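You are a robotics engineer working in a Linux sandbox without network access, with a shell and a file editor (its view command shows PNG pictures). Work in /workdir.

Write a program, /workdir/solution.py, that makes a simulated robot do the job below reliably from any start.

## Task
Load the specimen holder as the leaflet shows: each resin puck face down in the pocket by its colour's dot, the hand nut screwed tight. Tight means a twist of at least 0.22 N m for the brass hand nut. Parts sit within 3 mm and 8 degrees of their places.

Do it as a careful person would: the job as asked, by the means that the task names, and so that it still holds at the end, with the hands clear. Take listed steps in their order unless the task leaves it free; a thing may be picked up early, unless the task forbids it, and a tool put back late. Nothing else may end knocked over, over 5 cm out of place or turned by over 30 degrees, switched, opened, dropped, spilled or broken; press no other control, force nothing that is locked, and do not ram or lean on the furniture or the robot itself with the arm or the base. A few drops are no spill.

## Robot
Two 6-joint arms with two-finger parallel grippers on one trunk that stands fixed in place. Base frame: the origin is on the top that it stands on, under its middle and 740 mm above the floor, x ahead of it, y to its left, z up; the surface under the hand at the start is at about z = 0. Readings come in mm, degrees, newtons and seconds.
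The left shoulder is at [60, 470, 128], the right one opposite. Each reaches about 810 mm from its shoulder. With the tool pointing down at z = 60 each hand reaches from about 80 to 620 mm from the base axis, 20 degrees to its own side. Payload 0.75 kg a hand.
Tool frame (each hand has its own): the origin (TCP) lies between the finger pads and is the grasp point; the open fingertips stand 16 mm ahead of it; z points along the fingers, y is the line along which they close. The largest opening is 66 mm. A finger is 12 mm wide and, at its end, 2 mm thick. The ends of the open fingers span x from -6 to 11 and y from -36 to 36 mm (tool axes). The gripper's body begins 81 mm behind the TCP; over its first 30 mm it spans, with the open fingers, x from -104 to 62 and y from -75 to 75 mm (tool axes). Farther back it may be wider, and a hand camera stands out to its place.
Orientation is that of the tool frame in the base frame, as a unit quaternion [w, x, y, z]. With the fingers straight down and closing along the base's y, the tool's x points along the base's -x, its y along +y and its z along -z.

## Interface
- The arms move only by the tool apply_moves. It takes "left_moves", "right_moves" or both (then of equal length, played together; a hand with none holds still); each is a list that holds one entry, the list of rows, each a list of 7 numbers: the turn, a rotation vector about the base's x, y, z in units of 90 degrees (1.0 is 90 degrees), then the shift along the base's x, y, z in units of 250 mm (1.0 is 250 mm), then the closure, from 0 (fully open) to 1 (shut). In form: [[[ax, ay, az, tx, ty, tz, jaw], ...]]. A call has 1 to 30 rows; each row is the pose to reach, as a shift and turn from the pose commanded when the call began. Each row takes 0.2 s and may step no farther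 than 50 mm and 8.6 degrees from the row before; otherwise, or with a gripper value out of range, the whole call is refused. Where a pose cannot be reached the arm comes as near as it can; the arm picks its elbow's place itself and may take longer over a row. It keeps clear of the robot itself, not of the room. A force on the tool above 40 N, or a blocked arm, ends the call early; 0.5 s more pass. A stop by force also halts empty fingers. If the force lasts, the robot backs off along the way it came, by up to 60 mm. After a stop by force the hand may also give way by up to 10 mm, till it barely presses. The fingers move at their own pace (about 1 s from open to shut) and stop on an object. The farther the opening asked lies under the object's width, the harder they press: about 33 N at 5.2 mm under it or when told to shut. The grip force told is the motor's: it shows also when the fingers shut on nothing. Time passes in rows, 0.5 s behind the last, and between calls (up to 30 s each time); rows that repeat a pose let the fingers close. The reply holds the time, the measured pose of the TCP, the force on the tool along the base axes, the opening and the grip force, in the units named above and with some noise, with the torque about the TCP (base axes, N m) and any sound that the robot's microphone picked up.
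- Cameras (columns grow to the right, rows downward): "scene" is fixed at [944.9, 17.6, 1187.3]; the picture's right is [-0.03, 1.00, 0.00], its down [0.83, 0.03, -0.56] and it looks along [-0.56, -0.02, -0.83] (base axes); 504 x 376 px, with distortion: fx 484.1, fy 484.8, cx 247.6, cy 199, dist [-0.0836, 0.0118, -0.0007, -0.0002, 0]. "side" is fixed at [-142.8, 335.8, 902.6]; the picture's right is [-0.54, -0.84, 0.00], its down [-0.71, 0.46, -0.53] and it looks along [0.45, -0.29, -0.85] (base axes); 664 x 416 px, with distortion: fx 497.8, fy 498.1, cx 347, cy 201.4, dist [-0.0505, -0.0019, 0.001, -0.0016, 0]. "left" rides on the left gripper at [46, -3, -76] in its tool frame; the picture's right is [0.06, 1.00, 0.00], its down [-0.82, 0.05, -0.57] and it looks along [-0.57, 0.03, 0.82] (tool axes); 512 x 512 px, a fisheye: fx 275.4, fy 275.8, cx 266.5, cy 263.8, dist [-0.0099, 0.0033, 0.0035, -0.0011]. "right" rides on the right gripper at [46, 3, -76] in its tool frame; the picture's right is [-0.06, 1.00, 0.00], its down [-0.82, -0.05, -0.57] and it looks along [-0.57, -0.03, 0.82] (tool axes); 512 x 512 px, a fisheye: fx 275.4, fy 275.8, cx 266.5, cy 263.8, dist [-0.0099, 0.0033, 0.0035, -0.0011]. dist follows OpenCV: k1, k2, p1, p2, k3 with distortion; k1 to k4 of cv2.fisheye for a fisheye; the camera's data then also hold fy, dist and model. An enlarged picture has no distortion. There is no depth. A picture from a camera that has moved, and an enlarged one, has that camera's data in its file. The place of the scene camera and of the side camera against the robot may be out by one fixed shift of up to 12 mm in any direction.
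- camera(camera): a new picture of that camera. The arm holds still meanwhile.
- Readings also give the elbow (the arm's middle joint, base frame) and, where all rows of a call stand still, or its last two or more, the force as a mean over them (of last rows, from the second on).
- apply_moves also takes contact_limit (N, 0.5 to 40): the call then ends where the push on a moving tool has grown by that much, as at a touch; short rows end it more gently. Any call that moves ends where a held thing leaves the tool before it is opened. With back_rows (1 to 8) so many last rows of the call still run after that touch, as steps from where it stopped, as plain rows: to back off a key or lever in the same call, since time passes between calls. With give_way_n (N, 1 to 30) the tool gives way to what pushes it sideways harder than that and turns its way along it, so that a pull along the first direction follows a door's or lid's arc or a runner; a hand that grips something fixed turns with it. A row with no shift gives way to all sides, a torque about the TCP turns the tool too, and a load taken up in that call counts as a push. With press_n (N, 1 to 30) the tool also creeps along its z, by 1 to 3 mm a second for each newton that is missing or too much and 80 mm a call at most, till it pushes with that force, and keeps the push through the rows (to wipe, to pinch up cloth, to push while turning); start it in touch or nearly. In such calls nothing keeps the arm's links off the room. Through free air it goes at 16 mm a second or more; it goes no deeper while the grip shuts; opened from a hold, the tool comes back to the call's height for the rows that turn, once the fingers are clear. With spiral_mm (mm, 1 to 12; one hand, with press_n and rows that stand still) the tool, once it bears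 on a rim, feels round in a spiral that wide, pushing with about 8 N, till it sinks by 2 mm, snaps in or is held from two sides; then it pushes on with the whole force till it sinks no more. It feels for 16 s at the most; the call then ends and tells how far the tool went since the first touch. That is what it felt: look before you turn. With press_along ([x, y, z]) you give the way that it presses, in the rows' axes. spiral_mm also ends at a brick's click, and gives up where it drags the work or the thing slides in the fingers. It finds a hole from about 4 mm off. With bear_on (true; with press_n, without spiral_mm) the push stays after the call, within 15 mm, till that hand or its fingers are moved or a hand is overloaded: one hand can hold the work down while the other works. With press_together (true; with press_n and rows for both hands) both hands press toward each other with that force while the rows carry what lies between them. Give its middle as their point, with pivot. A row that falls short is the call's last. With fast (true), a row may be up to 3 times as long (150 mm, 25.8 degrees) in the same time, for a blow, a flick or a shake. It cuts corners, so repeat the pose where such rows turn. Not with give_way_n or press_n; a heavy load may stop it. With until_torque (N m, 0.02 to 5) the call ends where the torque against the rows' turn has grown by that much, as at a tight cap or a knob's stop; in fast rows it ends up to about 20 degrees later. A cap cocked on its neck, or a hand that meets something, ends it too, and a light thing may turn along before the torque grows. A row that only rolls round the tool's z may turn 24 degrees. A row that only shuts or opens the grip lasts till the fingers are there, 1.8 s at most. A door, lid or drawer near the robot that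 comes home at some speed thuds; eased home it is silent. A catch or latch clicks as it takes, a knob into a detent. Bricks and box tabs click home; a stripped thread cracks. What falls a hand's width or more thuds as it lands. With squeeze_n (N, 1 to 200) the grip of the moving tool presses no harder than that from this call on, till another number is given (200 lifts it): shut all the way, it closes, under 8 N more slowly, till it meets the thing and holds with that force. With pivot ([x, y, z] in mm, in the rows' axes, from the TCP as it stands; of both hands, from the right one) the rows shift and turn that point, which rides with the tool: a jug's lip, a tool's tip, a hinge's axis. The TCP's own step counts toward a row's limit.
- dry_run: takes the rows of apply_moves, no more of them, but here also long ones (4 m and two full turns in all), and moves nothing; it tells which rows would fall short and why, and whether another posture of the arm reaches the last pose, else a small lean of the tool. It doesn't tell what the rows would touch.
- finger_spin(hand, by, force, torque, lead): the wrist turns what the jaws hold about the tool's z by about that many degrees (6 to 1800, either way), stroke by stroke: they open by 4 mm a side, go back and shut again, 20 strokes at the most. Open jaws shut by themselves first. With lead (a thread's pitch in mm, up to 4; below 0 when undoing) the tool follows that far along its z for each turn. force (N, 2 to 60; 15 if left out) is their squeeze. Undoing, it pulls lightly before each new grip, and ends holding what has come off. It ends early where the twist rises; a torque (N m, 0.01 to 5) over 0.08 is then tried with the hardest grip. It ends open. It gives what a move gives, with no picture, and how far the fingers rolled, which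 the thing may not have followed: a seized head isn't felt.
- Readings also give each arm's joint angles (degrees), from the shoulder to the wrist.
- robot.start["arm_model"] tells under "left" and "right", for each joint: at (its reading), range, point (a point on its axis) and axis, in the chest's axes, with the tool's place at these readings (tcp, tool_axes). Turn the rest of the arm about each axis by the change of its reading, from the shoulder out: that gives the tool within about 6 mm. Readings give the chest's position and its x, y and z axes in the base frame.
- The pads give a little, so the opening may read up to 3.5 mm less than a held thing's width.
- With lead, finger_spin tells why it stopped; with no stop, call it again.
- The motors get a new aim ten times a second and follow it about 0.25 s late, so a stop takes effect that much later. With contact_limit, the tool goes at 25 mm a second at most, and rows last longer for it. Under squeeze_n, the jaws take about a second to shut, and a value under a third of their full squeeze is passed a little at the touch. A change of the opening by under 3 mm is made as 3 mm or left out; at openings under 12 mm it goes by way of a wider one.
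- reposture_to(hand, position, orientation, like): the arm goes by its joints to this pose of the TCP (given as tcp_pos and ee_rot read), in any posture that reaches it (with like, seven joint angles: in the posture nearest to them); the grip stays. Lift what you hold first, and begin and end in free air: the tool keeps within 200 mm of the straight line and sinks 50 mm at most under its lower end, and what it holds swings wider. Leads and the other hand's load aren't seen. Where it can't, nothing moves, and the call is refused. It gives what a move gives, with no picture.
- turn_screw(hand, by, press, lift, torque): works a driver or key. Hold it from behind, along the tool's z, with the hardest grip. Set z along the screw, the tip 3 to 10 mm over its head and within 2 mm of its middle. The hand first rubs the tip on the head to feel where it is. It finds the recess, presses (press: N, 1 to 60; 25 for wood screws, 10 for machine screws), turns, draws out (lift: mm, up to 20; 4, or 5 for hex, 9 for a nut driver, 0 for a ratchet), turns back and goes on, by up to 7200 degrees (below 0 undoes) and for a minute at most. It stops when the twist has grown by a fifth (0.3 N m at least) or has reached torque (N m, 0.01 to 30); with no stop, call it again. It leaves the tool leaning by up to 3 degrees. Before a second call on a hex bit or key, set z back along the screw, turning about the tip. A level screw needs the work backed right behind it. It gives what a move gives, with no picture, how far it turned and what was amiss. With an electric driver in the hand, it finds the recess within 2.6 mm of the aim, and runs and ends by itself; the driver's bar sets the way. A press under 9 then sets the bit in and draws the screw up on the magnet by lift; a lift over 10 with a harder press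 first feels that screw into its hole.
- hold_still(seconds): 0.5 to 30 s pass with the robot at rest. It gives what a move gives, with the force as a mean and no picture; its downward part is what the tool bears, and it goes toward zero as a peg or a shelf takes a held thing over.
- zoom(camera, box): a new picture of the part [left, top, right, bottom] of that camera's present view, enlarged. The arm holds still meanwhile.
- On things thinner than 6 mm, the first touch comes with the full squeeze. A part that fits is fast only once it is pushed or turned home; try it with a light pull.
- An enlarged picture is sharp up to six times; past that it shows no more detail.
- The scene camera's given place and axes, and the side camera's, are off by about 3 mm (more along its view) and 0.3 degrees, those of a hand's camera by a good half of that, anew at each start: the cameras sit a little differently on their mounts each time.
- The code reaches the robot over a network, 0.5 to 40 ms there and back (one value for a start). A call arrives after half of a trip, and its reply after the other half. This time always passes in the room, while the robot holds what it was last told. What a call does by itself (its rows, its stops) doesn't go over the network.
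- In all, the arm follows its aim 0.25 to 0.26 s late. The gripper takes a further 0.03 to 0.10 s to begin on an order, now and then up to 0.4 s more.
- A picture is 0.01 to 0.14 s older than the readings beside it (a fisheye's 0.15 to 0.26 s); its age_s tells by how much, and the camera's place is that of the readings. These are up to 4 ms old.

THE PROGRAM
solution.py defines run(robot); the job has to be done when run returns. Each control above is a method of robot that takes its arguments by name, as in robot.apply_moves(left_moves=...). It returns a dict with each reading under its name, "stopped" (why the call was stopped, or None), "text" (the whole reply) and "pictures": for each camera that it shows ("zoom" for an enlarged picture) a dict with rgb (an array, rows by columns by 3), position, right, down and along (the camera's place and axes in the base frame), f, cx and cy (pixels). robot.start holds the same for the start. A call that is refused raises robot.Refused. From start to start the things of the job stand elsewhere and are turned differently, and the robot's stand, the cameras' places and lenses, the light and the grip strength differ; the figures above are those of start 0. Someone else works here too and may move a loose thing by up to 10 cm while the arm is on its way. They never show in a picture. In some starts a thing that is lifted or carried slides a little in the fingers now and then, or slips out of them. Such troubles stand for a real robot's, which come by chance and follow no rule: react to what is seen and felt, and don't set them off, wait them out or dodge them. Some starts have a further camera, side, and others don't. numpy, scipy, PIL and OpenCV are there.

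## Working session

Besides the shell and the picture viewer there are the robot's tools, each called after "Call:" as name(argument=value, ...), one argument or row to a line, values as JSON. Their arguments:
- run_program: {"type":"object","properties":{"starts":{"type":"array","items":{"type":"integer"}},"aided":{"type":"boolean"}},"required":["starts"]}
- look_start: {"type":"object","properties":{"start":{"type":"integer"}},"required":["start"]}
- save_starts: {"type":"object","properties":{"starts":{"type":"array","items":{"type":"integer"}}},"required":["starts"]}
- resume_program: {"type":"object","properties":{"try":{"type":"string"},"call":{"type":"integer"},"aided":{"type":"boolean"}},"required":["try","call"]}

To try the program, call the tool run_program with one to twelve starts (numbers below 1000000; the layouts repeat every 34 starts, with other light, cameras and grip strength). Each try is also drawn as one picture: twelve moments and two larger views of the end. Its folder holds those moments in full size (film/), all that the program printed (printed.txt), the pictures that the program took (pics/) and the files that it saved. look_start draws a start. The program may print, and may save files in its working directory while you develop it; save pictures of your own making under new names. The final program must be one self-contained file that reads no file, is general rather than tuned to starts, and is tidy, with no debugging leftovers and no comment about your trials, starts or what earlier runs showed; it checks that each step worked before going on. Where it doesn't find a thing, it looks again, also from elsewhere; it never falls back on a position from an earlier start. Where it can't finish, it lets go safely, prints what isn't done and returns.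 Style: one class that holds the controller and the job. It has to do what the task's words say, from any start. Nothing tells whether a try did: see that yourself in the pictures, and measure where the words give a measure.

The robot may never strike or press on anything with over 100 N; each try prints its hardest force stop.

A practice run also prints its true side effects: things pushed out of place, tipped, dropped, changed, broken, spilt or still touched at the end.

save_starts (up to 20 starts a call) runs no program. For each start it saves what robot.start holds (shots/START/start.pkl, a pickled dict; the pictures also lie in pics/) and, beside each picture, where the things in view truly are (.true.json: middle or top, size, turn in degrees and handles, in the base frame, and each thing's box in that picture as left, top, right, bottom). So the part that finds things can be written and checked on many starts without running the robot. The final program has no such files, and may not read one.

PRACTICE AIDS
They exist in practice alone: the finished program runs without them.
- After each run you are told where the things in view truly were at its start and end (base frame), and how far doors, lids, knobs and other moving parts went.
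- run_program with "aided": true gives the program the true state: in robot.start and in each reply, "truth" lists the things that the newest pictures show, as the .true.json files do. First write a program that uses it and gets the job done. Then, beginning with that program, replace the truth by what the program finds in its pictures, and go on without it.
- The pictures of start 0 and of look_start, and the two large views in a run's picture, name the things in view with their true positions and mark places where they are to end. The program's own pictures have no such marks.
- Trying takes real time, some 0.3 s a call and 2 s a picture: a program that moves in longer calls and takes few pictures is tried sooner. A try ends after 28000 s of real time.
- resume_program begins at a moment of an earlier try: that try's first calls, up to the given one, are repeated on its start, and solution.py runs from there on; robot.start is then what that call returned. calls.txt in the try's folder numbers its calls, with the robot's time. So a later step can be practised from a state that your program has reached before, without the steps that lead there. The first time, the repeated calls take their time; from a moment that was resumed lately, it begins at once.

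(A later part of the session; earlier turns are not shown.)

```bash
cd /workdir; cat src/e_gind.py src/f_motion.py
```

```text
    # -------------------------------------------------------------- finding things

    def resolve_turn(self, name, views):
        """Of the turns in which a large part looks nearly alike, take the one that fits best."""
        thing = self.things[name]

        def agreement(pose):
            seen = [self.measure(name, thing.form, pose, view, 1.5) for view in self.facing(views, pose[:3, 3])]
            return sum((e.trust * (abs(e.offsets) < 1.8 * e.noise) - 0.5).sum() for e in seen if e)

        thing.pose = max(thing.pose @ turn("z", np.arange(0, 360, thing.form.period)), key=agreement)

    def facing(self, views, point):
        """The views that show a point from above."""
        return [view for view in views if self.plan_view(view, point[None], 0.45)[1][0]]

    def set_white(self, views):
        """Take the table's tone as each camera's white."""
        grid = level_grid(*BENCH, 0, 12)
        for hand, arm in self.arms.items():
            plans = [self.plan_view(view, grid) for view in views if view.hand == hand]
            tones = np.vstack([tone[shown] for tone, shown in plans])
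            arm.white = arm.white + np.median(tones[tones[:, 0] >= np.median(tones[:, 0])], axis=0)

    def mean_over(self, views, points, value, steep=0.55):
        """A function of the points' tones, averaged over the views that show them."""
        total = count = 0
        for view in views:
            tone, shown = self.plan_view(view, points, steep)
            total, count = total + value(tone) * shown, count + shown
        return np.float32(total / (count + 0.05))

    def find_boards(self, views):
        form = SHAPES["board"]
        for hand, side in SIDE.items():
            area = np.sort([[220, 100 * side], [440, 380 * side]], axis=0)
            own = [view for view in views if view.hand == hand]
            guess, = self.match_level(form, own, area, 0, np.arange(0, 180, 4))
            found = self.fit(None, form, guess, own, [5, 5, 0.01, 0.01, 0.01, 3], (5, 3, 2, 1.5))
            self.add(hand + " board", "board", found.pose)

    def find_leaflet(self, views):
        """The leaflet stands where its print comes out sharpest when all views are laid on it."""
        cell, best = 4, (0, None)
        grid = level_grid((15, -440), (135, 440), 0, cell)
        window = ramp(abs(np.arange(-220, 221, cell)), 220, 180)
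        for x in range(450, 551, 10):
            for yaw in (-4, 0, 4):
                plane = shift(x) @ turn("z", yaw) @ turn("y", -60)
                mosaic = self.mean_over(views, carry(plane, grid), lambda tone: tone[..., 0], -1)
                sharp = np.convolve((np.diff(mosaic, axis=1) ** 2).sum(1), window, "same")
                if sharp.max() > best[0]:
                    best = sharp.max(), plane @ shift(y=grid[np.argmax(sharp), 0, 1])
        self.add("leaflet", "leaflet", best[1])

    def read_dots(self, views):
        """Each puck's pocket, by the dots on the disc."""
        dots = carry(self.things["disc"].pose, np.column_stack([DOTS, np.full(len(DOTS), DISC_TOP)]))
        patches = dots[:, None] + rim(1.5, 0)[::8]
        suits = [self.mean_over(views, patches, lambda tone: likeness(tone, colour)).mean(1) for colour in COLOURS]
        return dict(zip(PUCKS, linear_sum_assignment(np.array(suits), maximize=True)[1]))

    def seeds(self, name, kind, colour, views, area):
        """Places in the area where the views agree on a blob of the colour, likeliest first."""
        cell, levels = 3, (6, 16, 26, 36)
        grid = np.array([level_grid(area[0] - 30, area[1] + 30, z, cell) for z in levels])
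        blobs = np.array([blob_map(level, SHAPES[kind].solids[0].radius / cell)
                          for level in self.mean_over(views, grid, lambda tone: likeness(tone, colour))])
        blobs[((grid[..., :2] < area[0]) | (grid[..., :2] > area[1])).any(-1)] = 0
        likely = blobs > 0.03
        blobs[likely] *= self.room(grid[likely], [name]) > 6
        best, level = blobs.max(0), blobs.argmax(0)
        best *= best == cv2.dilate(best, np.ones((5, 5), np.uint8))
        return [grid[level[at]][at] for at in peaks_of(best, 6, 14 / cell) if best[at] > max(0.03, 0.4 * best.max())]

    def room(self, points, but):
        """How far the points are from all known things but the named ones; below zero is inside."""
        flat = points.reshape(-1, 3)
        room = np.full(len(flat), 50.0)
        for name, thing in self.things.items():
            if name not in but:
                near = norm(flat - thing.pose[:3, 3], axis=1) < thing.form.reach + 50
                room[near] = np.minimum(room[near], distance(thing.form, carry(inv(thing.pose), flat[near])))
        return room.reshape(points.shape[:-1])

    def postures(self, kind, colour, seed, views):
        """Poses of a small part near the seed that fill its colour's blob, a few for each slant."""
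        form, cell, half = SHAPES[kind], 2.0, 20
        cube = np.stack(np.meshgrid(*[np.arange(-half, half + 1)] * 3, indexing="ij"), -1)
        filled = self.mean_over(views, seed + cell * cube, lambda tone: likeness(tone, colour), 0.45).ravel()
        strides = np.array([(2 * half + 1) ** 2, 2 * half + 1, 1])
        moves = cube[half - 4:half + 5, half - 4:half + 5, half - 5:half + 6].reshape(-1, 3)
        inside, outside = lining(form, -2), lining(form, 3)
        poses = []
        for slant, span, count in POSTURES[kind]:
            turns = turn("z", np.arange(0, span, 15)) @ turn("y", slant) @ shift(*-form.middle)
            cells = [(np.rint(carry(turns, points) / cell).astype(int) + half) @ strides for points in (inside, outside)]
            score = np.subtract(*[filled[index[..., None] + moves @ strides].mean(1) for index in cells])
            score[carry(turns, form.cloud)[..., 2].min(1)[:, None] + seed[2] + cell * moves[:, 2] < -2] = -1
            for part in np.array_split(np.arange(len(turns)), count):
                which, move = np.unravel_index(np.argmax(score[part]), score[part].shape)
                poses.append(shift(*seed + cell * moves[move]) @ turns[part[which]])
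        return poses

    def tones_on(self, name, kind, pose, points, views):
        """Tones of points on a thing's surface in each view, and which of them show there."""
        tones, shown = map(np.array, zip(*[self.plan_view(view, carry(pose, points), -1) for view in views]))
        for row, view in zip(shown, views):
            eye = self.eye(view)[:3, 3]
            row &= ~behind(SHAPES[kind].solids, points, carry(inv(pose), [eye])[0], -0.7)
            row &= ~self.hidden(carry(pose, points), eye, (name, view.hand, "trunk"))
        return tones, shown

    def face_evidence(self, name, pose, views):
        """Above zero where a puck's lower end shows the metal spot, or its upper end shows none."""
        evidence = 0.0
        for z, sense in ((0, 1), (PUCK_HEIGHT, -1)):
            points = np.vstack([rim(3, z)[::4], rim(11, z)[::4]])
            for view, tones, shown in zip(views, *self.tones_on(name, "puck", pose, points, views)):
                facing = -sense * unit(carry(inv(pose), [self.eye(view)[:3, 3]])[0] - [0, 0, z])[2]
                spot, ring = (tone[ok] for tone, ok in zip(np.split(tones, 2), np.split(shown, 2)))
                if facing > 0.25 and min(len(spot), len(ring)) > 4:
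                    contrast = norm(np.median(spot, axis=0) - np.median(ring, axis=0))
                    evidence += sense * facing ** 2 * (2 * ramp(contrast, 0.04, 0.14) - 1)
        return evidence

    def merit(self, name, kind, colour, found, views):
        """How well a fitted small part agrees with the edges and colours seen and with the other things."""
        core = carry(found.pose, lining(SHAPES[kind], -3))
        tint = self.mean_over(views, core, lambda tone: likeness(tone, colour), 0.45).mean()
        overlap = np.mean((self.room(core, [name]) < -1) | (core[:, 2] < -1))
        if kind == "pin":
            tones, shown = self.tones_on(name, kind, found.pose, rim(3.9, 3.5)[::3], views)
            overlap += 0.3 * likeness(tones[shown], colour).sum() / (shown.sum() + 3)
        return found.quality * ramp(tint, 0.1, 0.55) - overlap

    def examine(self, name, kind, colour, seed, views):
        """The best fit of a small part near the seed, with its merit."""
        form, views = SHAPES[kind], self.facing(views, seed)
        if len(views) < 2:
            return Record(merit=0.0)
        fits = [Record(pose=pose) for pose in self.postures(kind, colour, seed, views)]
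        if kind != "puck":
            fits += [Record(pose=flipped(form, fit.pose)) for fit in fits]
        for keep, spread, reaches in ((3, 4, (4, 3, 2)), (1, 2, (2.5, 2, 1.5, 1))):
            fits = [self.fit(name, form, fit.pose, views, spread * np.array([1, 1, 1, 5, 5, 0.01]), reaches, 0.6)
                    for fit in fits]
            for fit in fits:
                fit.merit = self.merit(name, kind, colour, fit, views)
            fits = sorted(fits, key=lambda fit: -fit.merit)[:keep]
        if kind == "puck" and self.face_evidence(name, fits[0].pose, views) < 0:
            fits[0].pose = flipped(form, fits[0].pose)
        return fits[0]

    # -------------------------------------------------------------- moving

    def call(self, control, **arguments):
        reply = getattr(self.robot, control)(**arguments)
        if "left_tcp_pos" in reply:
            self.reading = reply
            for hand, arm in self.arms.items():
                self.things[hand].pose = self.tool(hand)
                if arm.held:
                    self.things[arm.held].pose = self.things[hand].pose @ arm.grip
        return reply

    def resync(self, hand):
        """Command the pose that the hand has, so that its command is known."""
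        joints = self.joints(hand)
        command = forward(hand, joints - friction_lag(joints).mean(0))
        x, y, z, w = Rotation.from_matrix(command[:3, :3]).as_quat().tolist()
        self.call("reposture_to", hand=hand, position=command[:3, 3].tolist(), orientation=[w, x, y, z],
                  like=list(self.reading[hand + "_joint angles"]))
        self.arms[hand].command = command

    def rows(self, hand, poses):
        arm = self.arms[hand]
        turns = Rotation.from_matrix(poses[:, :3, :3] @ arm.command[:3, :3].T).as_rotvec(degrees=True)
        shifts = poses[:, :3, 3] - arm.command[:3, 3]
        return {hand + "_moves": [np.column_stack([turns / 90, shifts / 250,
                                                   np.full(len(poses), arm.closure)]).tolist()]}

    def send(self, hand, commands, **limits):
        """Play joint commands. A move that is stopped or falls short raises Setback."""
        arm = self.arms[hand]
        commands = np.vstack([inverse(hand, arm.command), commands])
        for _ in range(6):
            poses = forward(hand, commands)
            steps = to_twist(inv(poses[:-1]) @ poses[1:])
            long = np.flatnonzero((norm(steps[:, :3], axis=1) > 48) | (norm(steps[:, 3:], axis=1) > 8.3))
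            if not len(long):
                break
            commands = np.insert(commands, long + 1, (commands[long] + commands[long + 1]) / 2, axis=0)
        for batch in np.array_split(poses[1:], (len(poses) + 28) // 30):
            reply = self.call("apply_moves", **self.rows(hand, batch), **limits)
            arm.command = batch[-1]
            trouble = reply["stopped"] or next((key for key in reply if "out of reach" in key), None)
            if trouble:
                self.resync(hand)
                raise Setback(f"the {hand} hand stopped: {trouble}")

    def follow(self, hand, path):
        """Lead the joints along a path, commanding ahead of each by what its friction holds back."""
        before = np.vstack([self.joints(hand)] * 2 + [path])[:-2]
        sense = np.clip((path - before) / 0.03, -1, 1)
        rising, falling = np.moveaxis(friction_lag(path), 1, 0)
        commands = path - rising * (1 + sense) / 2 - falling * (1 - sense) / 2
        self.send(hand, np.vstack([commands, commands[-1]]))

    def crowding(self, hand, tools, opening, but=(), wish=3.0):
        """For each tool pose, a cost that grows where the hand and its load have less room than wished."""
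        arm = self.arms[hand]
        points = hand_points(round(opening))
        need = 1 + 0.06 * (FINGER[0, 0] - points[:, 2])
        if arm.held and wish > 10:
            load = carry(arm.grip, self.things[arm.held].form.cloud[::6])
            points, need = np.vstack([points, load]), np.r_[need, np.ones(len(load))]
        points = carry(tools, points)
        slack = np.minimum(self.room(points, (hand, arm.held, *but)), points[..., 2]) - need
        return (0.06 * (2 + need) * ramp(slack / (wish + 1.5 * need), 1, 0) ** 2).sum(-1) + 1000 * (slack.min(-1) < 0)

    def travel(self, hand, target):
        """Swing the arm to a tool pose, in an arc that is high enough to clear everything."""
        start, end = self.joints(hand), self.joints_for(hand, target)

        def arc(hop, count):
            share = shares(count)[:, None]
            return start + (end - start) * eased(share) - np.sin(np.pi * share) * [0, hop, 0, 0, 0, 0]

        opening = self.reading[hand + "_opening"]
        hop = min((1, 4, 8, 14, 22), key=lambda hop: hop / 4 + self.crowding(
            hand, self.true_pose(hand, arc(hop, 20)), opening, wish=35).sum())
        poses = forward(hand, np.vstack([start, arc(hop, 20)]))
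        steps = to_twist(inv(poses[:-1]) @ poses[1:])
        pace = np.maximum(norm(steps[:, :3], axis=1) / 40, norm(steps[:, 3:], axis=1) / 8).max()
        self.follow(hand, arc(hop, int(20 * pace) + 3))

    def rise(self, hand, height):
        """Go straight up by the height, or as far as the arm reaches."""
        path = self.joints_for(hand, shift(z=height * eased(shares(int(height / 9) + 2))) @ self.tool(hand))
        within = path[:, 2] > 24
        if within.any():
            self.follow(hand, path[within])

    def miss(self, hand, target):
        """The twist, in the base's axes, that takes the fingertips to where the target pose has them."""
        tips = shift(z=FINGER[0, 0] + 6 * bool(self.arms[hand].held))
        now, target = self.tool(hand) @ tips, target @ tips
        turning = Rotation.from_matrix(target[:3, :3] @ now[:3, :3].T).as_rotvec(degrees=True)
        return np.r_[target[:3, 3] - now[:3, 3], turning]

    def nudge(self, hand, twist):
        """Move the command by a twist about the fingertips, in the base's axes."""
        now = self.tool(hand)
        tips = carry(now, [[0, 0, FINGER[0, 0]]])[0]
        step = self.joints_for(hand, twisted(np.eye(4), twist, tips) @ now) - self.joints(hand)
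        count = int(norm(twist[:3]) / 6) + 1
        self.send(hand, inverse(hand, self.arms[hand].command) + step * shares(count)[:, None])

    def lower(self, hand, target, entry=0.0, guided=False):
        """Go straight down to the target, lining up before coming within the entry height of it.

        A guided tool is left to its guide below that height. The hand never backs up on the way,
        which keeps its joints on one side of their friction. Gives the height at which the tool
        ended, which is above zero where something held it up.
        """
        miss = self.miss(hand, target)
        if -miss[2] > entry + 24:
            heights = -miss[2] + (miss[2] + entry + 18) * shares(int(-miss[2] - entry) // 8 + 1)
            self.follow(hand, self.joints_for(hand, shift(z=heights) @ target))
            miss = self.miss(hand, target)
        for _ in range(70):
            height = -miss[2]
            if self.reading[hand + "_force"][2] > CONTACT and height < entry + 10:
                self.nudge(hand, np.array([0, 0, 6, 0, 0, 0]))
                break
            if height < 1:
                break
            inside = height < entry - 1.5
            drop = min(0.6 * height + 0.4, 5 if inside else 3 if norm(miss[:2]) < 0.9 or height > entry + 9 else 1)
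            gain = 0.0 if guided and inside else 0.5
            self.nudge(hand, np.r_[gain * deadened(miss[:2], 0.35), -drop, 0.3 * deadened(miss[3:], 0.6)])
            miss = self.miss(hand, target)
        return -miss[2]

    def set_fingers(self, hand, opening):
        """Open the fingers to so many mm, or with 0 shut them; gives the opening reached."""
        arm = self.arms[hand]
        closure = float(np.clip(1 - opening / FULL_OPENING, 0, 1))
        if closure != arm.closure:
            arm.closure = closure
            self.send(hand, [inverse(hand, arm.command)] * 3)
        return self.reading[hand + "_opening"]

    def park(self, hand):
        if norm(self.miss(hand, REST[hand])[:3]) > 40:
            self.travel(hand, REST[hand])

    # -------------------------------------------------------------- looking

    def picture(self, hand, centre=(0, 0, 0), radius=np.inf):
        """A picture of a ball in the room by the hand's camera, enlarged unless the ball is large."""
        lens, size = self.arms[hand].lens, self.arms[hand].size
        seen = carry(inv(self.tool(hand) @ self.camera_seat(hand)), [centre])[0]
        half = max(lens.focal[0] * np.arctan(radius / norm(seen)), size / 12)
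        if half > 0.36 * size:
            return self.make_view(hand, self.call("camera", camera=hand)["pictures"][hand])
        middle = np.clip(to_pixels(lens, seen), half, size - half)
        box = [int(value) for value in np.r_[middle - half, middle + half]]
        return self.make_view(hand, self.call("zoom", camera=hand, box=box)["pictures"]["zoom"])

    def look(self, hand, centre, radius, count=2, aim=CLOSE):
        """Pictures of a ball in the room from directions that differ."""
        if not self.arms[hand].held:
            self.set_fingers(hand, FULL_OPENING)
        leans = np.array([turn("y", -ahead) @ turn("x", aside) for ahead in (-12, 0, 12, 27) for aside in (-25, 0, 25)])
        tools = (shift(*centre) @ AROUND[:, None] @ leans @ DOWN @ shift(*-aim)).reshape(-1, 4, 4)
        rays = unit((tools @ self.arms[hand].mount)[:, :3, 3] - centre)
        joints = self.joints_for(hand, tools)
        cost = strain(hand, joints) + ((rays[:, 2] - 0.74) / 0.08) ** 2 + (lean_of(tools) / 25) ** 2
        likely = cost < 25
        cost[likely] += self.crowding(hand, tools[likely], FULL_OPENING, wish=30)
        views = []
        for _ in range(count):
            best = np.argmin(cost + abs(joints - self.joints(hand)).max(1) / 40)
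            if cost[best] > 500 or not likely[best]:
                break
            self.travel(hand, tools[best])
            views.append(self.picture(hand, centre, radius))
            cost += 25 * ramp(rays @ rays[best], 0.55, 1)
        return views
```

```bash
cd /workdir; cat src/g_plan.py src/h_job.py
```

```text
    # -------------------------------------------------------------- planning

    def goals(self, name):
        """The poses in which a part counts as loaded."""
        kind, disc = self.things[name].kind, self.things["disc"].pose
        if kind == "disc":
            return (self.things["base"].pose @ shift(z=BASE_TOP))[None]
        if kind == "puck":
            return (disc @ shift(*POCKETS[self.pockets[name]]))[None]
        if kind == "plate":
            return disc @ shift(z=PUCK_HEIGHT) @ turn("z", np.array([0, 120, 240]))
        if kind == "nut":
            return (disc @ shift(z=PUCK_HEIGHT + PLATE_HEIGHT))[None]
        holes = disc @ shift(*PIN_HOLES.T, DISC_TOP - SPIGOT)
        others = [self.things[pin].pose[:3, 3] for pin in PINS if pin in self.seated and pin != name]
        return np.array([hole for hole in holes if all(norm(hole[:3, 3] - other) > 20 for other in others)])

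    def turned_goals(self, name):
        goals = self.goals(name)
        return goals if name in LARGE else (goals[:, None] @ AROUND).reshape(-1, 4, 4)

    def grips(self, name, final):
        """Tool poses in a part's frame, each with its cost, cheapest first."""
        kind = self.things[name].kind
        way = HANDLING[kind]
        if final and kind == "nut":
            return [(0.0, shift(z=10) @ DOWN @ shift(z=-8))]
        limit = way.lean if final or name in LARGE else 180
        leans = [lean for lean in range(-limit, limit + 1, 5) if lean % 10 == 0 or name not in LARGE]
        found = [(0.3 * rank + 0.4 * (depth - 10) + final * (lean / 20) ** 2,
                  about @ shift(z=height) @ turn("y", -lean) @ DOWN @ shift(-4, 0, -depth))
                 for (rank, height), depth, lean, about in product(
                     enumerate(way.heights), (10, 12.5, 14.5) if kind == "pin" else (10, 12.5), leans,
                     AROUND if name in LARGE else AROUND[:1])]
        return sorted(found, key=lambda grip: grip[0])

    def stance(self, hand, name, tools, hover, but=(), extra=0.0, bound=200.0):
        """The cheapest of the tool poses that the arm can come down to, with the opening for it."""
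        cost = extra + (lean_of(tools) / 35) ** 2
        index = np.flatnonzero((lean_of(tools) < 62) & (cost < bound))
        if not len(index):
            return None
        low, high = self.joints_for(hand, shift(z=np.array([[0], [hover]])) @ tools[index])
        cost = cost[index] + np.maximum(strain(hand, low), strain(hand, high))
        cost[abs(low - high).max(1) > 40] = np.inf
        order = np.argsort(cost)[:min(24, (cost < bound).sum())]
        if not len(order):
            return None
        openings = HANDLING[self.things[name].kind].width + 2 * GAPS
        costs = cost[order] + [self.crowding(hand, tools[index[order]], opening, but) for opening in openings]
        gap, best = np.unravel_index(np.argmin(costs), costs.shape)
        if costs[gap, best] >= bound:
            return None
        chosen = index[order[best]]
        return Record(index=chosen, tool=tools[chosen], opening=openings[gap], cost=costs[gap, best])

    def hover_over(self, name):
        """How far above its goal a part hangs clear of the whole holder."""
        foot = self.goals(name)[0][2, 3] - self.things["base"].pose[2, 3]
        return STUD_TOP + (24 if name in LARGE else 18) - foot

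    def best_move(self, name, final, places, hover, extra=0.0):
        """The cheapest way for one hand to take a part to one of the places."""
        pose = self.things[name].pose
        if name not in LARGE:
            pose = spun_like(pose, turn("z", bearing(pose[:3, 2])) @ turn("y", tilt_of(pose)))
        picks = pose[None] if name in LARGE else pose @ AROUND
        best, bound = None, 200.0
        for (cost, grip), hand in product(self.grips(name, final), HANDS):
            if cost >= bound:
                break
            pick = self.stance(hand, name, picks @ grip, HOVER, bound=bound - cost)
            place = pick and self.stance(hand, name, places @ grip, hover, [name], extra, bound - cost - pick.cost)
            if place:
                bound = cost + pick.cost + place.cost
                best = Record(hand=hand, pick=pick, place=place, final=final, cost=bound)
        return best

    def spots(self, name):
        """A few free places on the table or a board, each with its cost."""
        thing = self.things[name]
        grid = np.vstack([level_grid((160, -460), (460, 461), z, 20).reshape(-1, 3) for z in (0, BOARD_TOP)])
        radius = thing.form.solids[0].radius
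        free = self.room(grid + [0, 0, 45], [name, *HANDS]) > 44.5
        free &= self.room(grid[:, None] + rim(radius + 25, 25)[::4], [name, *HANDS]).min(1) > 24.5
        free &= (grid[:, 2] == 0) | (self.room(grid[:, None] + rim(radius + 12, -3)[::4], [name]).max(1) < 0)
        grid = grid[free]
        reach = np.array([norm(grid[:, :2] - SHOULDER[hand][:2], axis=1) for hand in HANDS])
        onward = np.array([norm(self.goals(name)[0][:2, 3] - SHOULDER[hand][:2]) for hand in HANDS])
        cost = (abs(reach - 380) / 100 + 8 * ramp(reach, 480, 560) + 10 * ramp(onward, 550, 640)[:, None]).min(0)
        cost += norm(grid - thing.pose[:3, 3], axis=1) / 200 + 4 * ramp(grid[:, 0], 240, 160)
        found = []
        for index in np.argsort(cost):
            if len(found) < 6 and all(norm(grid[index] - spot) > 85 for spot, _ in found):
                found.append((grid[index], cost[index]))
        return found

    def rests(self, name):
        """Poses to set a part down in, each with its cost: the nearer to upright, the cheaper."""
        thing = self.things[name]
        slants = [side * slant for slant in HANDLING[thing.kind].slants for side in (1, -1)[:1 + bool(slant % 180)]]
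        rests = [(shift(*spot) @ AROUND @ resting(thing.form, slant), cost + abs(slant) * (0.1 if abs(slant) < 45 else 0.7))
                 for (spot, cost), slant in product(self.spots(name), slants)]
        if not rests:
            raise Setback("there is no free place to set it down")
        return np.concatenate([poses for poses, _ in rests]), np.repeat([cost for _, cost in rests], len(AROUND))

    def plan(self, name):
        """Take a part straight to its goal if one hand can, else set it down better."""
        move = self.best_move(name, True, self.turned_goals(name), self.hover_over(name))
        if not move:
            places, costs = self.rests(name)
            move = self.best_move(name, False, places, HOVER, costs)
        if not move:
            raise Setback("neither hand can get at it")
        return move

    # -------------------------------------------------------------- keeping track of things

    def survey(self):
        """Look over the bench with both hands, calibrate the arms and find all the things."""
        for hand in HANDS:
            self.resync(hand)
            self.park(hand)
        views = []
        for hand, side in SIDE.items():
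            for x, y, z, yaw, ahead, aside in SURVEY:
                self.travel(hand, shift(x, side * y, z) @ turn("z", side * yaw) @ turn("y", -ahead)
                            @ turn("x", side * aside) @ DOWN)
                views.append(self.picture(hand))
            self.park(hand)
        self.interpret(views)

    def interpret(self, views):
        sightings = []
        for view in views:
            new = [found for name in LARGE if (found := self.sight(name, view, True))]
            if new:
                sightings += new
                self.calibrate(sightings)
        for name in LARGE:
            self.resolve_turn(name, views)
        self.calibrate([found for view, name in product(views, LARGE) if (found := self.sight(name, view, False))])
        self.set_white(views)
        self.find_boards(views)
        self.find_leaflet(views)
        self.pockets = self.read_dots(views)
        for name in PUCKS + ("nut",) + PINS:
            found = self.find_small(name, views, BENCH)
            self.add(name, kind_of(name), found.pose)

    def find_small(self, name, views, area):
        best = Record(merit=0.0)
        for seed in self.seeds(name, kind_of(name), colour_of(name), views, area):
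            best = max(best, self.examine(name, kind_of(name), colour_of(name), seed, views), key=lambda fit: fit.merit)
            if best.merit > 0.75:
                break
        return best

    def middle(self, name):
        thing = self.things[name]
        return carry(thing.pose, [thing.form.middle])[0]

    def nearer_hand(self, point):
        return min(HANDS, key=lambda hand: norm(point - SHOULDER[hand]))

    def shift_thing(self, name, pose):
        """Give a thing a new pose; what is loaded moves with the holder."""
        change = pose @ inv(self.things[name].pose)
        for other in self.seated if name in self.seated else [name]:
            self.things[other].pose = change @ self.things[other].pose

    def anchor(self):
        """The uppermost large part of the holder."""
        return [name for name in self.seated if name in LARGE][-1]

    def track(self, name, views):
        """Refit a large part that stands level; tells whether the views show it where it was."""
        thing = self.things[name]
        found = self.fit(name, thing.form, levelled(thing.pose, thing.pose[2, 3]), views,
                         [3, 3, 1, 0.3, 0.3, 2], (5, 4, 3, 2, 1.5, 1))
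        if found.quality > 0.55:
            self.shift_thing(name, found.pose)
        return found.quality > 0.55

    def search_large(self, hand, name):
        """Find a large part again that has been moved."""
        thing = self.things[name]
        views = self.look(hand, self.middle(name), np.inf, aim=AFAR)
        guesses = self.match_level(thing.form, views, thing.pose[:2, 3] + np.array([[-130], [130]]), thing.pose[2, 3],
                                   yaw_of(thing.pose) + np.arange(-28, 29, 4), count=2)
        fits = [self.fit(name, thing.form, guess, views, [4, 4, 1, 0.3, 0.3, 3], (5, 4, 3, 2, 1.5, 1))
                for guess in guesses]
        best = max(fits, key=lambda fit: fit.quality)
        if best.quality < 0.55:
            raise Setback(f"the {name} is not to be seen")
        self.shift_thing(name, best.pose)

    def locate(self, name):
        """Look closely at a part, and search for it if it is not where it was."""
        thing, centre = self.things[name], self.middle(name)
        hand = self.nearer_hand(centre)
        self.park(OTHER[hand])
        if name in LARGE:
            if not self.track(name, self.look(hand, centre, 110, aim=CLOSE + [-30, 0, 70])):
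                self.search_large(hand, name)
            return
        views = self.look(hand, centre, 45, 2 if tilt_of(thing.pose) < 10 else 3)
        found = self.examine(name, thing.kind, colour_of(name), centre, views)
        if found.merit < 0.5:
            views = self.look(hand, centre, np.inf, 3, CLOSE + [-30, 0, 70])
            found = self.find_small(name, views, centre[:2] + np.array([[-130], [130]]))
        if found.merit < 0.5:
            raise Setback("it is not to be seen")
        thing.pose = found.pose

    def refit(self, name, pose, views, spread, lean):
        """Fit a part that is within about the spread and the lean of the pose."""
        spin = lean if name in LARGE else 0.01
        return self.fit(name, self.things[name].form, pose, views, [spread] * 3 + [lean, lean, spin],
                        (4, 3, 2, 1.5, 1, 0.8), 0.3)

    # -------------------------------------------------------------- taking and putting

    def pick(self, name, move):
        hand, arm, thing = move.hand, self.arms[move.hand], self.things[name]
        self.park(OTHER[hand])
        self.set_fingers(hand, FULL_OPENING)
        grip = inv(thing.pose) @ move.pick.tool
        self.travel(hand, shift(z=HOVER) @ move.pick.tool)
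        view = self.picture(hand, self.middle(name), thing.form.solids[0].radius + 25)
        found = self.refit(name, thing.pose, [view], 1.0, 0.5)
        moved = found.pose[:3, 3] - thing.pose[:3, 3]
        if found.quality < 0.5 or norm(moved) > 4:
            raise Setback("it is no longer where it was")
        thing.pose = found.pose
        self.set_fingers(hand, move.pick.opening)
        target = shift(*moved) @ move.pick.tool
        if self.lower(hand, target, entry=15) > 3.5:
            raise Setback("the fingers did not get down beside it")
        width = HANDLING[thing.kind].width
        if not width - 5 < self.set_fingers(hand, 0) < width + 2:
            raise Setback("the fingers did not close on it as they should")
        arm.held, arm.grip = name, inv(self.tool(hand)) @ thing.pose
        arm.grip[1, 3] -= carry(arm.grip, [[0, 0, grip[2, 3]]])[0, 1]
        self.rise(hand, HOVER)

    def let_go(self, hand, opening):
        self.arms[hand].held = None
        self.set_fingers(hand, opening)
        self.rise(hand, HOVER)

    def set_down(self, move):
        self.travel(move.hand, shift(z=HOVER) @ move.place.tool)
        self.lower(move.hand, shift(z=-2) @ move.place.tool, entry=10, guided=True)
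        self.let_go(move.hand, move.place.opening)

    def gauge(self, hand, name):
        """Measure the holder and the part in the hand in the same pictures."""
        arm, thing, anchor = self.arms[hand], self.things[name], self.anchor()
        watcher = OTHER[hand] if name in LARGE else hand
        if name in LARGE:
            views = self.look(watcher, (self.middle(name) + self.middle(anchor)) / 2, 135, aim=AFAR)
        else:
            views = [self.picture(hand, self.middle(name) - [0, 0, 10], 65)]
        if not self.track(anchor, views):
            self.search_large(watcher, anchor)
            return False
        found = self.refit(name, thing.pose, views, 2.0, 3.0)
        if found.quality < 0.4:
            raise Setback("it does not sit in the fingers as it should")
        arm.grip, thing.pose = inv(self.tool(hand)) @ found.pose, found.pose
        return True

    def line_up(self, hand, name):
        """Bring the held part over its goal; gives the stance that puts it in."""
        arm, hover = self.arms[hand], self.hover_over(name)
        for _ in range(4):
            stance = self.stance(hand, name, self.turned_goals(name) @ inv(arm.grip), hover)
            if not stance:
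                break
            self.travel(hand, shift(z=hover) @ stance.tool)
            if self.gauge(hand, name):
                stance.tool = self.turned_goals(name)[stance.index] @ inv(arm.grip)
                if norm(self.miss(hand, stance.tool)[:2]) < 10:
                    return stance
        raise Setback("the hand cannot bring it over its place")

    def insert(self, hand, name):
        arm, entry = self.arms[hand], HANDLING[self.things[name].kind].entry
        stance = self.line_up(hand, name)
        for _ in range(3):
            if entry < 15:
                self.lower(hand, shift(z=entry + 12) @ stance.tool)
                if not self.gauge(hand, name):
                    break
            goal = self.turned_goals(name)[stance.index]
            height = self.lower(hand, goal @ inv(arm.grip), entry, guided=True)
            if name == "nut":
                return self.screw(hand)
            if height < 4:
                return self.let_go(hand, stance.opening)
            self.rise(hand, entry + 24 - height)
            if entry >= 15 and not self.gauge(hand, name):
                break
        raise Setback("it does not go in")

    def screw(self, hand):
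        self.arms[hand].held = None
        for _ in range(5):
            reply = self.call("finger_spin", hand=hand, by=1440, force=20, torque=0.35, lead=1.5)
            self.say(reply["text"], self.tool(hand)[:3, 3])
            self.picture(hand)
            if "twist" in reply["text"] and _ > 1:
                break
        self.resync(hand)
        self.arms[hand].closure = 0.5
        self.let_go(hand, 66)

    def confirm(self, name, views):
        """Count a part as loaded if the views show it at its goal."""
        thing = self.things[name]
        goal = min(self.goals(name), key=lambda goal: norm(to_twist(inv(goal) @ thing.pose)[[0, 1, 2, 5][:3 + (name in LARGE)]]))
        found = self.refit(name, goal, views, 2.0, 3.0)
        off = to_twist(inv(goal) @ found.pose)
        if found.quality > 0.5 and norm(off[:2]) < 2.2 and abs(off[2]) < 3.5 and norm(off[3:]) < 5:
            thing.pose = goal
            self.seated.append(name)

    def work_on(self, name):
        hand = next((hand for hand, arm in self.arms.items() if arm.held == name), None)
        if not hand:
            self.locate(name)
            move = self.plan(name)
            hand = move.hand
            self.pick(name, move)
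            if not move.final:
                return self.set_down(move)
        self.insert(hand, name)
        if name in LARGE:
            self.park(OTHER[hand])
        self.set_fingers(hand, FULL_OPENING)
        views = [self.picture(hand, self.middle(name), 130 if name in LARGE else 70)]
        if name not in LARGE:
            self.track(self.anchor(), views)
        self.confirm(name, views)
```

```bash
cd /workdir; cat dev/wrap.py dev/dd.py solution.py tools/build.py tools/truth.py; ls runs | tail -20; ls runs/015_start3; du -sh runs; df -h . | tail -1
```

```text
import os; os.environ['OMP_NUM_THREADS']='1'; os.environ['OPENBLAS_NUM_THREADS']='1'
import sys,pickle,time,traceback,copy; sys.path[:0]=['/workdir/dev','/workdir/tools']
from prog import *
cv2.setNumThreads(1)
np.set_printoptions(precision=1,suppress=True,linewidth=170)
try: START=int(os.getcwd().split('start')[-1].split('_')[0])
except Exception: START=0
def overlay(J,v,scale=1,names=None,extra=()):
    im=cv2.resize(v.rgb[...,::-1],None,fx=scale,fy=scale,interpolation=cv2.INTER_CUBIC)
    for c in cv2.findContours(v.clear,cv2.RETR_LIST,cv2.CHAIN_APPROX_SIMPLE)[0]: cv2.polylines(im,[(c*scale).astype(int)],True,(0,120,0))
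    for n,f,p in [(n,t.form,t.pose) for n,t in J.things.items() if t.kind not in('hand','trunk','leaflet') and (names is None or n in names)]+list(extra):
        m=Loader.measure(J,n,f,p,v,1)
        if m:
            for u in (m.pixels+.5)*scale-.5: cv2.circle(im,(int(round(u[0])),int(round(u[1]))),1,(255,0,255),-1)
    return im
class Logged(Loader):
    def __init__(s,robot,limit=2400):
        import faulthandler; s.wd=open('watchdog.txt','w'); faulthandler.dump_traceback_later(limit,exit=True,file=s.wd)
        s.logf=open('log.stream','wb'); pickle.dump(('start',{},robot.start),s.logf); s.n=0; s.txt=open('dbg.txt','w',buffering=1); s.tr=None; super().__init__(robot)
    def call(s,c,**kw):
        s.n+=1
        try: r=super().call(c,**kw)
        except Exception as e: s.say('REFUSED',c,e); raise
        pickle.dump((c,kw,r),s.logf); s.logf.flush()
        if r.get('stopped'): s.say('STOPPED',c,r['stopped'])
        for k in r:
            if 'sound' in k or 'heard' in k: s.say('SOUND',k,r[k])
        return r
    def say(s,*a): print('[%d t%.0f cpu%.0f]'%(s.n,s.reading['time'],time.process_time()),*a,file=s.txt)
    def state(s):
        d={k:v for k,v in vars(s).items() if k not in('robot','logf','wd','txt','tr','reading')}
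        d['things']={n:Record(**{**vars(t),'form':None}) for n,t in s.things.items()}
        d['reading']={k:v for k,v in s.reading.items() if k not in('pictures','arm_model')}
        return d
    def save(s,tag=''):
        os.makedirs('st',exist_ok=True); pickle.dump(s.state(),open('st/%04d%s.pkl'%(s.n,tag),'wb'))
    def restore(s,f):
        d=pickle.load(open(f,'rb')); d.pop('reading'); vars(s).update(d)
        for t in s.things.values(): t.form=SHAPES[t.kind]
    def picture(s,*a,**k):
        v=super().picture(*a,**k); v.n=s.n; return v
    def draw(s,name,pose,views,tag):
        os.makedirs('ov',exist_ok=True)
        for v in views: cv2.imwrite('ov/%04d_%s_%s.jpg'%(v.n,name.replace(' ',''),tag),overlay(s,v,names=[],extra=[(name,SHAPES[kind_of(name)],pose)]))
    def dump(s,tag,*a):
        os.makedirs('st',exist_ok=True); pickle.dump((s.state(),a),open('st/%04d_%s.pkl'%(s.n,tag),'wb'))
    def survey(s):
        super().survey(); s.say('survey',*[s.arms[h].error for h in HANDS])
        for n,t in s.things.items(): s.say('   ',n,t.pose[:3,3],'yaw %.0f T%.0f'%(yaw_of(t.pose),tilt_of(t.pose)))
        s.save()
    def work_on(s,name):
        s.say('== work_on',name); s.save(); return super().work_on(name)
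    def track(s,name,views):
        old=s.things[name].pose.copy(); s.last=None; ok=super().track(name,views); f=s.last
        s.say('track',name,ok,'q%.2f sh%.2f'%(f.quality,f.share),to_twist(inv(old)@f.pose)); s.draw(name,f.pose,views,'track'); return ok
    def fit(s,*a,**k):
        s.last=super().fit(*a,**k); return s.last
    def refit(s,name,pose,views,*a):
        s.dump('refit',name,pose,views,*a); f=super().refit(name,pose,views,*a); s.last=None
        s.say('refit',name,'q%.2f sh%.2f'%(f.quality,f.share),f.pose[:3,3]-pose[:3,3],to_twist(inv(pose)@f.pose)[3:],'T%.1f'%tilt_of(f.pose)); s.draw(name,f.pose,views,'refit'); return f
    def examine(s,name,kind,colour,seed,views):
        close=len(views)<5
        if close: s.dump('exam',name,kind,colour,seed,views)
        f=super().examine(name,kind,colour,seed,views); s.last=None
        if close and hasattr(f,'pose'):
            s.say('examine',name,'m%.2f q%.2f'%(f.merit,f.quality),carry(f.pose,[SHAPES[kind].middle])[0]-seed,'T%.0f'%tilt_of(f.pose),'face %.1f'%s.face_evidence(name,f.pose,views) if kind=='puck' else ''); s.draw(name,f.pose,views,'exam')
        return f
    def plan(s,name):
        m=super().plan(name); L=lambda T:'%.0f(%+.0f)'%(lean_of(T),-np.degrees(np.arcsin(T[2,0])))
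        s.say('plan',m.hand,'final' if m.final else 'rest %s'%m.place.tool[:3,3],'cost %.1f (%.1f %.1f)'%(m.cost,m.pick.cost,m.place.cost),'lean',L(m.pick.tool),L(m.place.tool),'open',m.pick.opening,m.place.opening); return m
    def nudge(s,hand,tw):
        super().nudge(hand,tw)
        if s.tr is not None: s.tr[1].append(np.r_[s.miss(hand,s.tr[0]),tw[2],s.reading[hand+'_force']])
    def lower(s,hand,target,*a,**k):
        s.tr=(target,[np.r_[s.miss(hand,target),0,s.reading[hand+'_force']]])
        try: h=super().lower(hand,target,*a,**k)
        finally:
            tr=np.array(s.tr[1]); s.tr=None; open('lower.txt','a').write('[%d] %s %s %s\n%s\n'%(s.n,hand,a,k,tr))
        s.say('lower',a,k,'n%d'%len(tr),'end %.1f'%h,tr[-1][:6]); return h
    def set_fingers(s,hand,o):
        r=super().set_fingers(hand,o)
        if o==0: s.say('shut',r,s.reading[hand+'_gripper_force'])
        return r
    def confirm(s,name,views):
        super().confirm(name,views); s.say('confirm',name,name in s.seated)
from off import *
import glob
def undump(f,cls=Loader):
    d,a=pickle.load(open(f,'rb')); J=cls.__new__(cls); vars(J).update(d)
    for t in J.things.values(): t.form=SHAPES[t.kind]
    return J,a
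def crop(J,v,pose,form,rad,size=400,lines=()):
    c=carry(pose,[form.middle])[0]; px=J.pixels(v,[c])[0]; s=v.focal[0]/norm(J.eye(v)[:3,3]-c); k=size/(2*rad*s)
    M=np.array([[k,0,size/2-k*px[0]],[0,k,size/2-k*px[1]]]); im=cv2.warpAffine(v.rgb[...,::-1],M,(size,size),flags=cv2.INTER_CUBIC)
    o=inv(inv(J.eye(v))@pose)[:3,3]; P=J.pixels(v,carry(pose,edges_of(form,o)[:,:3]))
    for u in P@M[:,:2].T+M[:,2]: cv2.circle(im,(int(u[0]*16),int(u[1]*16)),14,(255,0,255),-1,cv2.LINE_AA,4)
    return im
import sys; sys.path[:0]=['/workdir/dev']
from wrap import *
def run(robot):
    J=Logged(robot)
    try:
        J.survey()
        for stage in STAGES:
            for name in sorted(stage,key=lambda n:-tilt_of(J.things[n].pose)):
                for k in range(4):
                    try: J.work_on(name)
                    except Setback as e:
                        J.say('SETBACK',e)
                        if k>1: raise
                    if name in J.seated or name=='nut': break
                else: raise Setback('gave up')
        J.save()
    except Exception: J.say(traceback.format_exc())
import glob
open('/workdir/dev/prog.py','w').write(''.join(open(f).read() for f in sorted(glob.glob('/workdir/src/*.py'))))
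import json,glob
def truth(i):
    out={}
    allt=[]
    for f in sorted(glob.glob(f'/workdir/shots/{i}/pics/*.true.json')):
        for t in json.load(open(f))['things']:
            if not any(u['name']==t['name'] and u['centre']==t['centre'] for u in allt): allt.append(t)
    return allt
010_start33
010_start4
010_start5
010_start6
010_start9
011_start33
011_start6
012_start33
012_start9
013_start12
013_start3
013_start8
014_start12
014_start13
014_start2
014_start3
015_start13
015_start3
015_start5
015_start8
calls.txt
dbg.txt
film
film.png
log.stream
lower.txt
ov
pics
printed.txt
solution.py
st
watchdog.txt
2.1G	runs
/dev/vda        252G  4.2G   77G   6% /
```

```bash
cd /workdir; tail -40 runs/015_start3/dbg.txt | cut -c1-900; echo; tail -30 runs/015_start3/calls.txt | cut -c1-300; cat runs/015_start3/printed.txt | tail -30
```

```text
left_elbow: [-29.0, 480.8, 420.1]
right_tcp_pos: [286.6, -27.2, 62.0]
right_ee_rot: [0.014, 0.706, 0.708, -0.017]
right_force: [1.2, 0.5, -0.9]
right_wrist_torque: [0.06, 0.08, 0.03]
right_opening: 32.0
right_gripper_force: 17.8
right_joint angles: [63.3, 33.9, 0.0, 72.0, -0.9, 76.4, 153.2]
right_elbow: [158.0, -276.0, 344.2]
chest position: [-0.0, 0.1, 127.9]
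chest axes: [[1.0, 0.0, 0.0], [0.0, 1.0, 0.0], [0.0, 0.0, 1.0]]
fingers rolled: 164.0
strokes: 6
stopped: the arm has no room for the strokes [286.7 -26.3  63.9]
[740 t1292 cpu60] time: 1292.4
left_tcp_pos: [266.2, 441.7, 249.4]
left_ee_rot: [-0.002, -0.029, 1.0, -0.004]
left_force: [-0.1, 0.4, -0.1]
left_mean force: [0.01, 0.03, -0.03]
left_wrist_torque: [0.0, -0.01, 0.02]
left_opening: 65.5
left_gripper_force: 0.1
left_joint angles: [7.3, -28.3, 0.0, 112.8, 0.5, 95.7, 10.6]
left_elbow: [-29.0, 480.8, 420.1]
right_tcp_pos: [283.9, -30.8, 57.8]
right_ee_rot: [0.005, 0.695, 0.718, -0.024]
right_force: [1.2, 5.7, 1.7]
right_mean force: [1.14, 5.45, 2.4]
right_wrist_torque: [-0.07, 0.07, 0.02]
right_opening: 65.9
right_gripper_force: 0.1
right_joint angles: [62.9, 33.6, 0.0, 73.3, 0.3, 75.8, 150.9]
right_elbow: [158.1, -278.1, 344.9]
chest position: [-0.0, 0.1, 127.9]
chest axes: [[1.0, 0.0, 0.0], [0.0, 1.0, 0.0], [0.0, 0.0, 1.0]]
fingers rolled: 540.0
strokes: 4 [284.  -29.8  59.7]
[745 t1297 cpu60] track plate True q0.77 sh0.62 [ 0.7 -0.8 -0.1 -0.1  0.  -2.3]
[745 t1297 cpu60] refit nut q0.77 sh0.97 [-0.4  0.2  0.9] [ 1.  -1.7 -0. ] T2.1
[745 t1297 cpu60] confirm nut True

716 939.3 s apply_moves
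717 943.3 s apply_moves
718 943.4 s zoom
719 944.3 s apply_moves
720 945.0 s apply_moves
721 945.8 s apply_moves
722 946.5 s apply_moves
723 947.3 s apply_moves
724 948.0 s apply_moves
725 948.8 s apply_moves
726 949.5 s apply_moves
727 950.3 s apply_moves
728 951.0 s apply_moves
729 951.8 s apply_moves
730 952.5 s apply_moves
731 953.5 s apply_moves
732 1022.4 s finger_spin
733 1022.4 s camera
734 1098.1 s finger_spin
735 1098.1 s camera
736 1161.9 s finger_spin
737 1162.0 s camera
738 1215.9 s finger_spin
739 1216.0 s camera
740 1292.4 s finger_spin
741 1292.4 s camera
742 1293.3 s reposture_to
743 1294.5 s apply_moves
744 1296.6 s apply_moves
745 1296.7 s zoom
```

```bash
cd /workdir; tail -32 runs/015_start8/dbg.txt | cut -c1-700; echo; tail -28 runs/015_start8/lower.txt; tail -25 runs/015_start3/lower.txt
```

```text
right_joint angles: [56.8, 48.1, 0.0, 44.3, 2.7, 92.4, 175.3]
right_elbow: [204.1, -250.0, 284.0]
chest position: [0.2, -0.1, 128.1]
chest axes: [[1.0, 0.0, 0.0], [0.0, 1.0, 0.0], [0.0, 0.0, 1.0]]
fingers rolled: 220.0
strokes: 6 [351.9  -6.4  70.6]
[598 t1033 cpu57] STOPPED finger_spin the arm has no room for the strokes
[598 t1033 cpu57] time: 1033.3
left_tcp_pos: [267.6, 441.3, 247.7]
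left_ee_rot: [0.004, 0.016, 1.0, -0.004]
left_force: [1.1, 0.0, 0.6]
left_wrist_torque: [0.02, -0.01, 0.0]
left_opening: 65.7
left_gripper_force: 0.0
left_joint angles: [7.5, -28.6, 0.0, 113.3, 0.4, 94.8, 5.7]
left_elbow: [-30.2, 481.9, 420.0]
right_tcp_pos: [350.4, -5.5, 63.0]
right_ee_rot: [-0.02, 0.684, 0.728, -0.042]
right_force: [4.6, 7.3, 3.8]
right_wrist_torque: [-0.09, 0.1, 0.08]
right_opening: 31.4
right_gripper_force: 17.3
right_joint angles: [56.8, 48.4, 0.0, 45.6, 3.2, 90.4, 143.1]
right_elbow: [204.0, -248.9, 282.9]
chest position: [0.2, -0.1, 128.1]
chest axes: [[1.0, 0.0, 0.0], [0.0, 1.0, 0.0], [0.0, 0.0, 1.0]]
fingers rolled: 124.0
strokes: 5
stopped: the arm has no room for the strokes [350.7  -3.7  60.3]
[603 t1038 cpu57] track plate True q0.80 sh0.66 [-0.5  0.4 -0.1  0.1 -0.  -2. ]
[603 t1038 cpu57] refit nut q0.77 sh1.00 [-0.4 -0.3  4.8] [ 2.3 -0.3 -0. ] T2.4
[603 t1038 cpu57] confirm nut False

 [  0.3  -0.1  -4.2   0.    0.1  -0.3  -5.    0.4  -0.1  -0.9]
 [  0.4  -0.2  -1.5  -0.   -0.1  -0.4  -2.9   0.8  -0.2   0. ]
 [  0.3  -0.5  -0.6   0.    0.1  -0.4  -1.3   0.5   0.1   3.4]]
[574] right () {'entry': 15}
[[  0.3   0.2 -45.6  -0.2  -0.    0.2   0.    4.8   1.1  -0.4]
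 [  0.5   0.5 -31.2  -0.    0.    0.2  -3.   -0.1  -0.3   2.1]
 [  0.    0.4 -27.6  -0.1   0.    0.2  -3.    0.7   0.5   2.3]
 [ -0.1   0.2 -25.2  -0.2   0.1   0.2  -3.    0.8   0.6   2.1]
 [ -0.1   0.1 -22.5  -0.2   0.1   0.2  -3.    0.1  -0.3   2.4]
 [ -0.    0.2 -19.3  -0.1   0.    0.2  -3.    0.3   0.1   2.4]
 [ -0.3  -0.  -15.9  -0.2   0.1   0.2  -3.    0.9   0.3   2.5]
 [  0.3   0.5 -13.1  -0.1  -0.    0.2  -3.    0.5   0.    2.7]
 [ -0.1   0.   -9.   -0.1  -0.    0.1  -5.    1.1  -0.1   3.1]
 [  0.7   0.5  -3.5  -0.1  -0.    0.2  -5.    1.6   0.7   3.1]
 [  0.6   0.4  -0.5   0.1  -0.2   0.2  -2.5  -0.4  -0.6   1.9]]
[589] right (19,) {'guided': True}
[[  0.4  -0.1 -33.3  -1.6   2.4   0.6   0.   -4.3  -6.8  -2.8]
 [  0.2  -0.3 -31.   -1.1   2.    0.6  -3.   -6.2 -10.3  -4.1]
 [  1.6  -1.4 -28.3  -0.6   1.3   0.1  -3.   -3.9  -6.7  -2.1]
 [  1.2  -0.8 -27.1  -0.6   1.1   0.1  -3.    1.2   1.    1.3]
 [  0.5  -0.2 -24.5  -0.5   0.9   0.1  -1.   -5.5  -8.6  -2.9]
 [  0.9  -0.4 -23.2  -0.4   0.5   0.2  -3.   -3.   -4.4  -1.3]
 [  0.7   0.1 -22.2  -0.4   0.4   0.2  -1.   -1.8  -3.3  -0.1]
 [  0.2   0.4 -18.   -0.1   0.1   0.1  -3.   -0.9  -1.2   1.2]
 [  0.2  -0.1 -17.   -0.1   0.1   0.1  -3.   -1.5  -2.6   0.7]
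 [  0.2  -0.2 -13.6  -0.2   0.1   0.2  -5.   -1.9  -1.    6.4]
 [  0.8  -0.1  -9.1  -0.2  -0.    0.2  -5.   -0.2  -0.4  10. ]
 [  0.7   0.   -9.2  -0.2  -0.    0.2   6.   -6.4  -9.2  -3. ]]
 [ -0.3  -0.1 -23.6   0.2  -0.3   0.1  -3.    1.    1.7   3.2]
 [  0.2  -0.6 -19.9   0.2  -0.3   0.1  -3.   -0.1  -0.2   2.7]
 [  1.1  -0.7 -17.5   0.2  -0.2   0.1  -3.    1.    0.9   2.4]
 [  1.4  -0.6 -15.8   0.2  -0.3   0.1  -1.    0.    0.2   2.8]
 [  1.4  -0.7 -13.5   0.3  -0.6   0.1  -1.   -0.9  -0.4   1.6]
 [ -0.3  -0.5 -12.6   0.2   0.    0.2  -1.    0.3   0.9   1.5]
 [  0.4   0.1 -10.    0.1   0.1   0.2  -5.   -0.7   0.6   3.3]
 [  0.2   0.1  -5.2   0.1   0.1   0.2  -5.    0.4   1.2   1.9]
 [ -0.4  -0.2  -1.6   0.1   0.1   0.2  -3.5   0.1   0.    3.2]
 [ -0.7   0.1   0.2   0.1   0.1   0.2  -1.4   1.1   0.6   3.4]]
[731] right (19,) {'guided': True}
[[ -0.4   0.8 -33.3  -1.4   0.1  -0.3   0.   -3.8  -6.9  -2.3]
 [ -0.2   0.7 -32.4  -1.4   0.1  -0.3  -3.   -2.   -4.6  -0.2]
 [  1.4  -0.5 -27.4  -0.7   0.1  -0.3  -3.   -4.2  -7.3  -2.7]
 [  1.3  -0.7 -27.4  -0.7   0.1  -0.3  -1.   -2.   -3.8  -0.6]
 [  1.1  -0.7 -27.1  -0.7   0.1  -0.3  -1.   -1.2  -3.6  -0.2]
 [  0.1   0.3 -23.5  -0.1   0.1  -0.4  -1.   -2.9  -7.6  -1.9]
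 [ -0.5  -0.8 -23.5  -0.3   0.2  -0.3  -3.   -0.4  -1.2   1. ]
 [ -0.5  -0.8 -23.3  -0.3   0.2  -0.3  -1.   -0.4  -1.4  -0.2]
 [ -0.6  -0.6 -22.   -0.3   0.2  -0.3  -1.    0.6   1.8   1.4]
 [  0.1   0.3 -17.8  -0.3   0.1  -0.3  -3.    0.8   3.2   1.5]
 [ -0.2  -0.2 -16.3  -0.5   0.2  -0.3  -3.    0.4   1.1   1.4]
 [  0.   -0.  -11.8  -0.2   0.   -0.2  -5.   -1.4  -2.5   0.1]
 [ -0.2  -0.2  -8.7  -0.1  -0.1  -0.2  -5.   -0.5  -1.7   8.4]
 [ -0.2  -0.2  -8.7  -0.1  -0.1  -0.2   6.    0.1   1.2  -0.5]]
```

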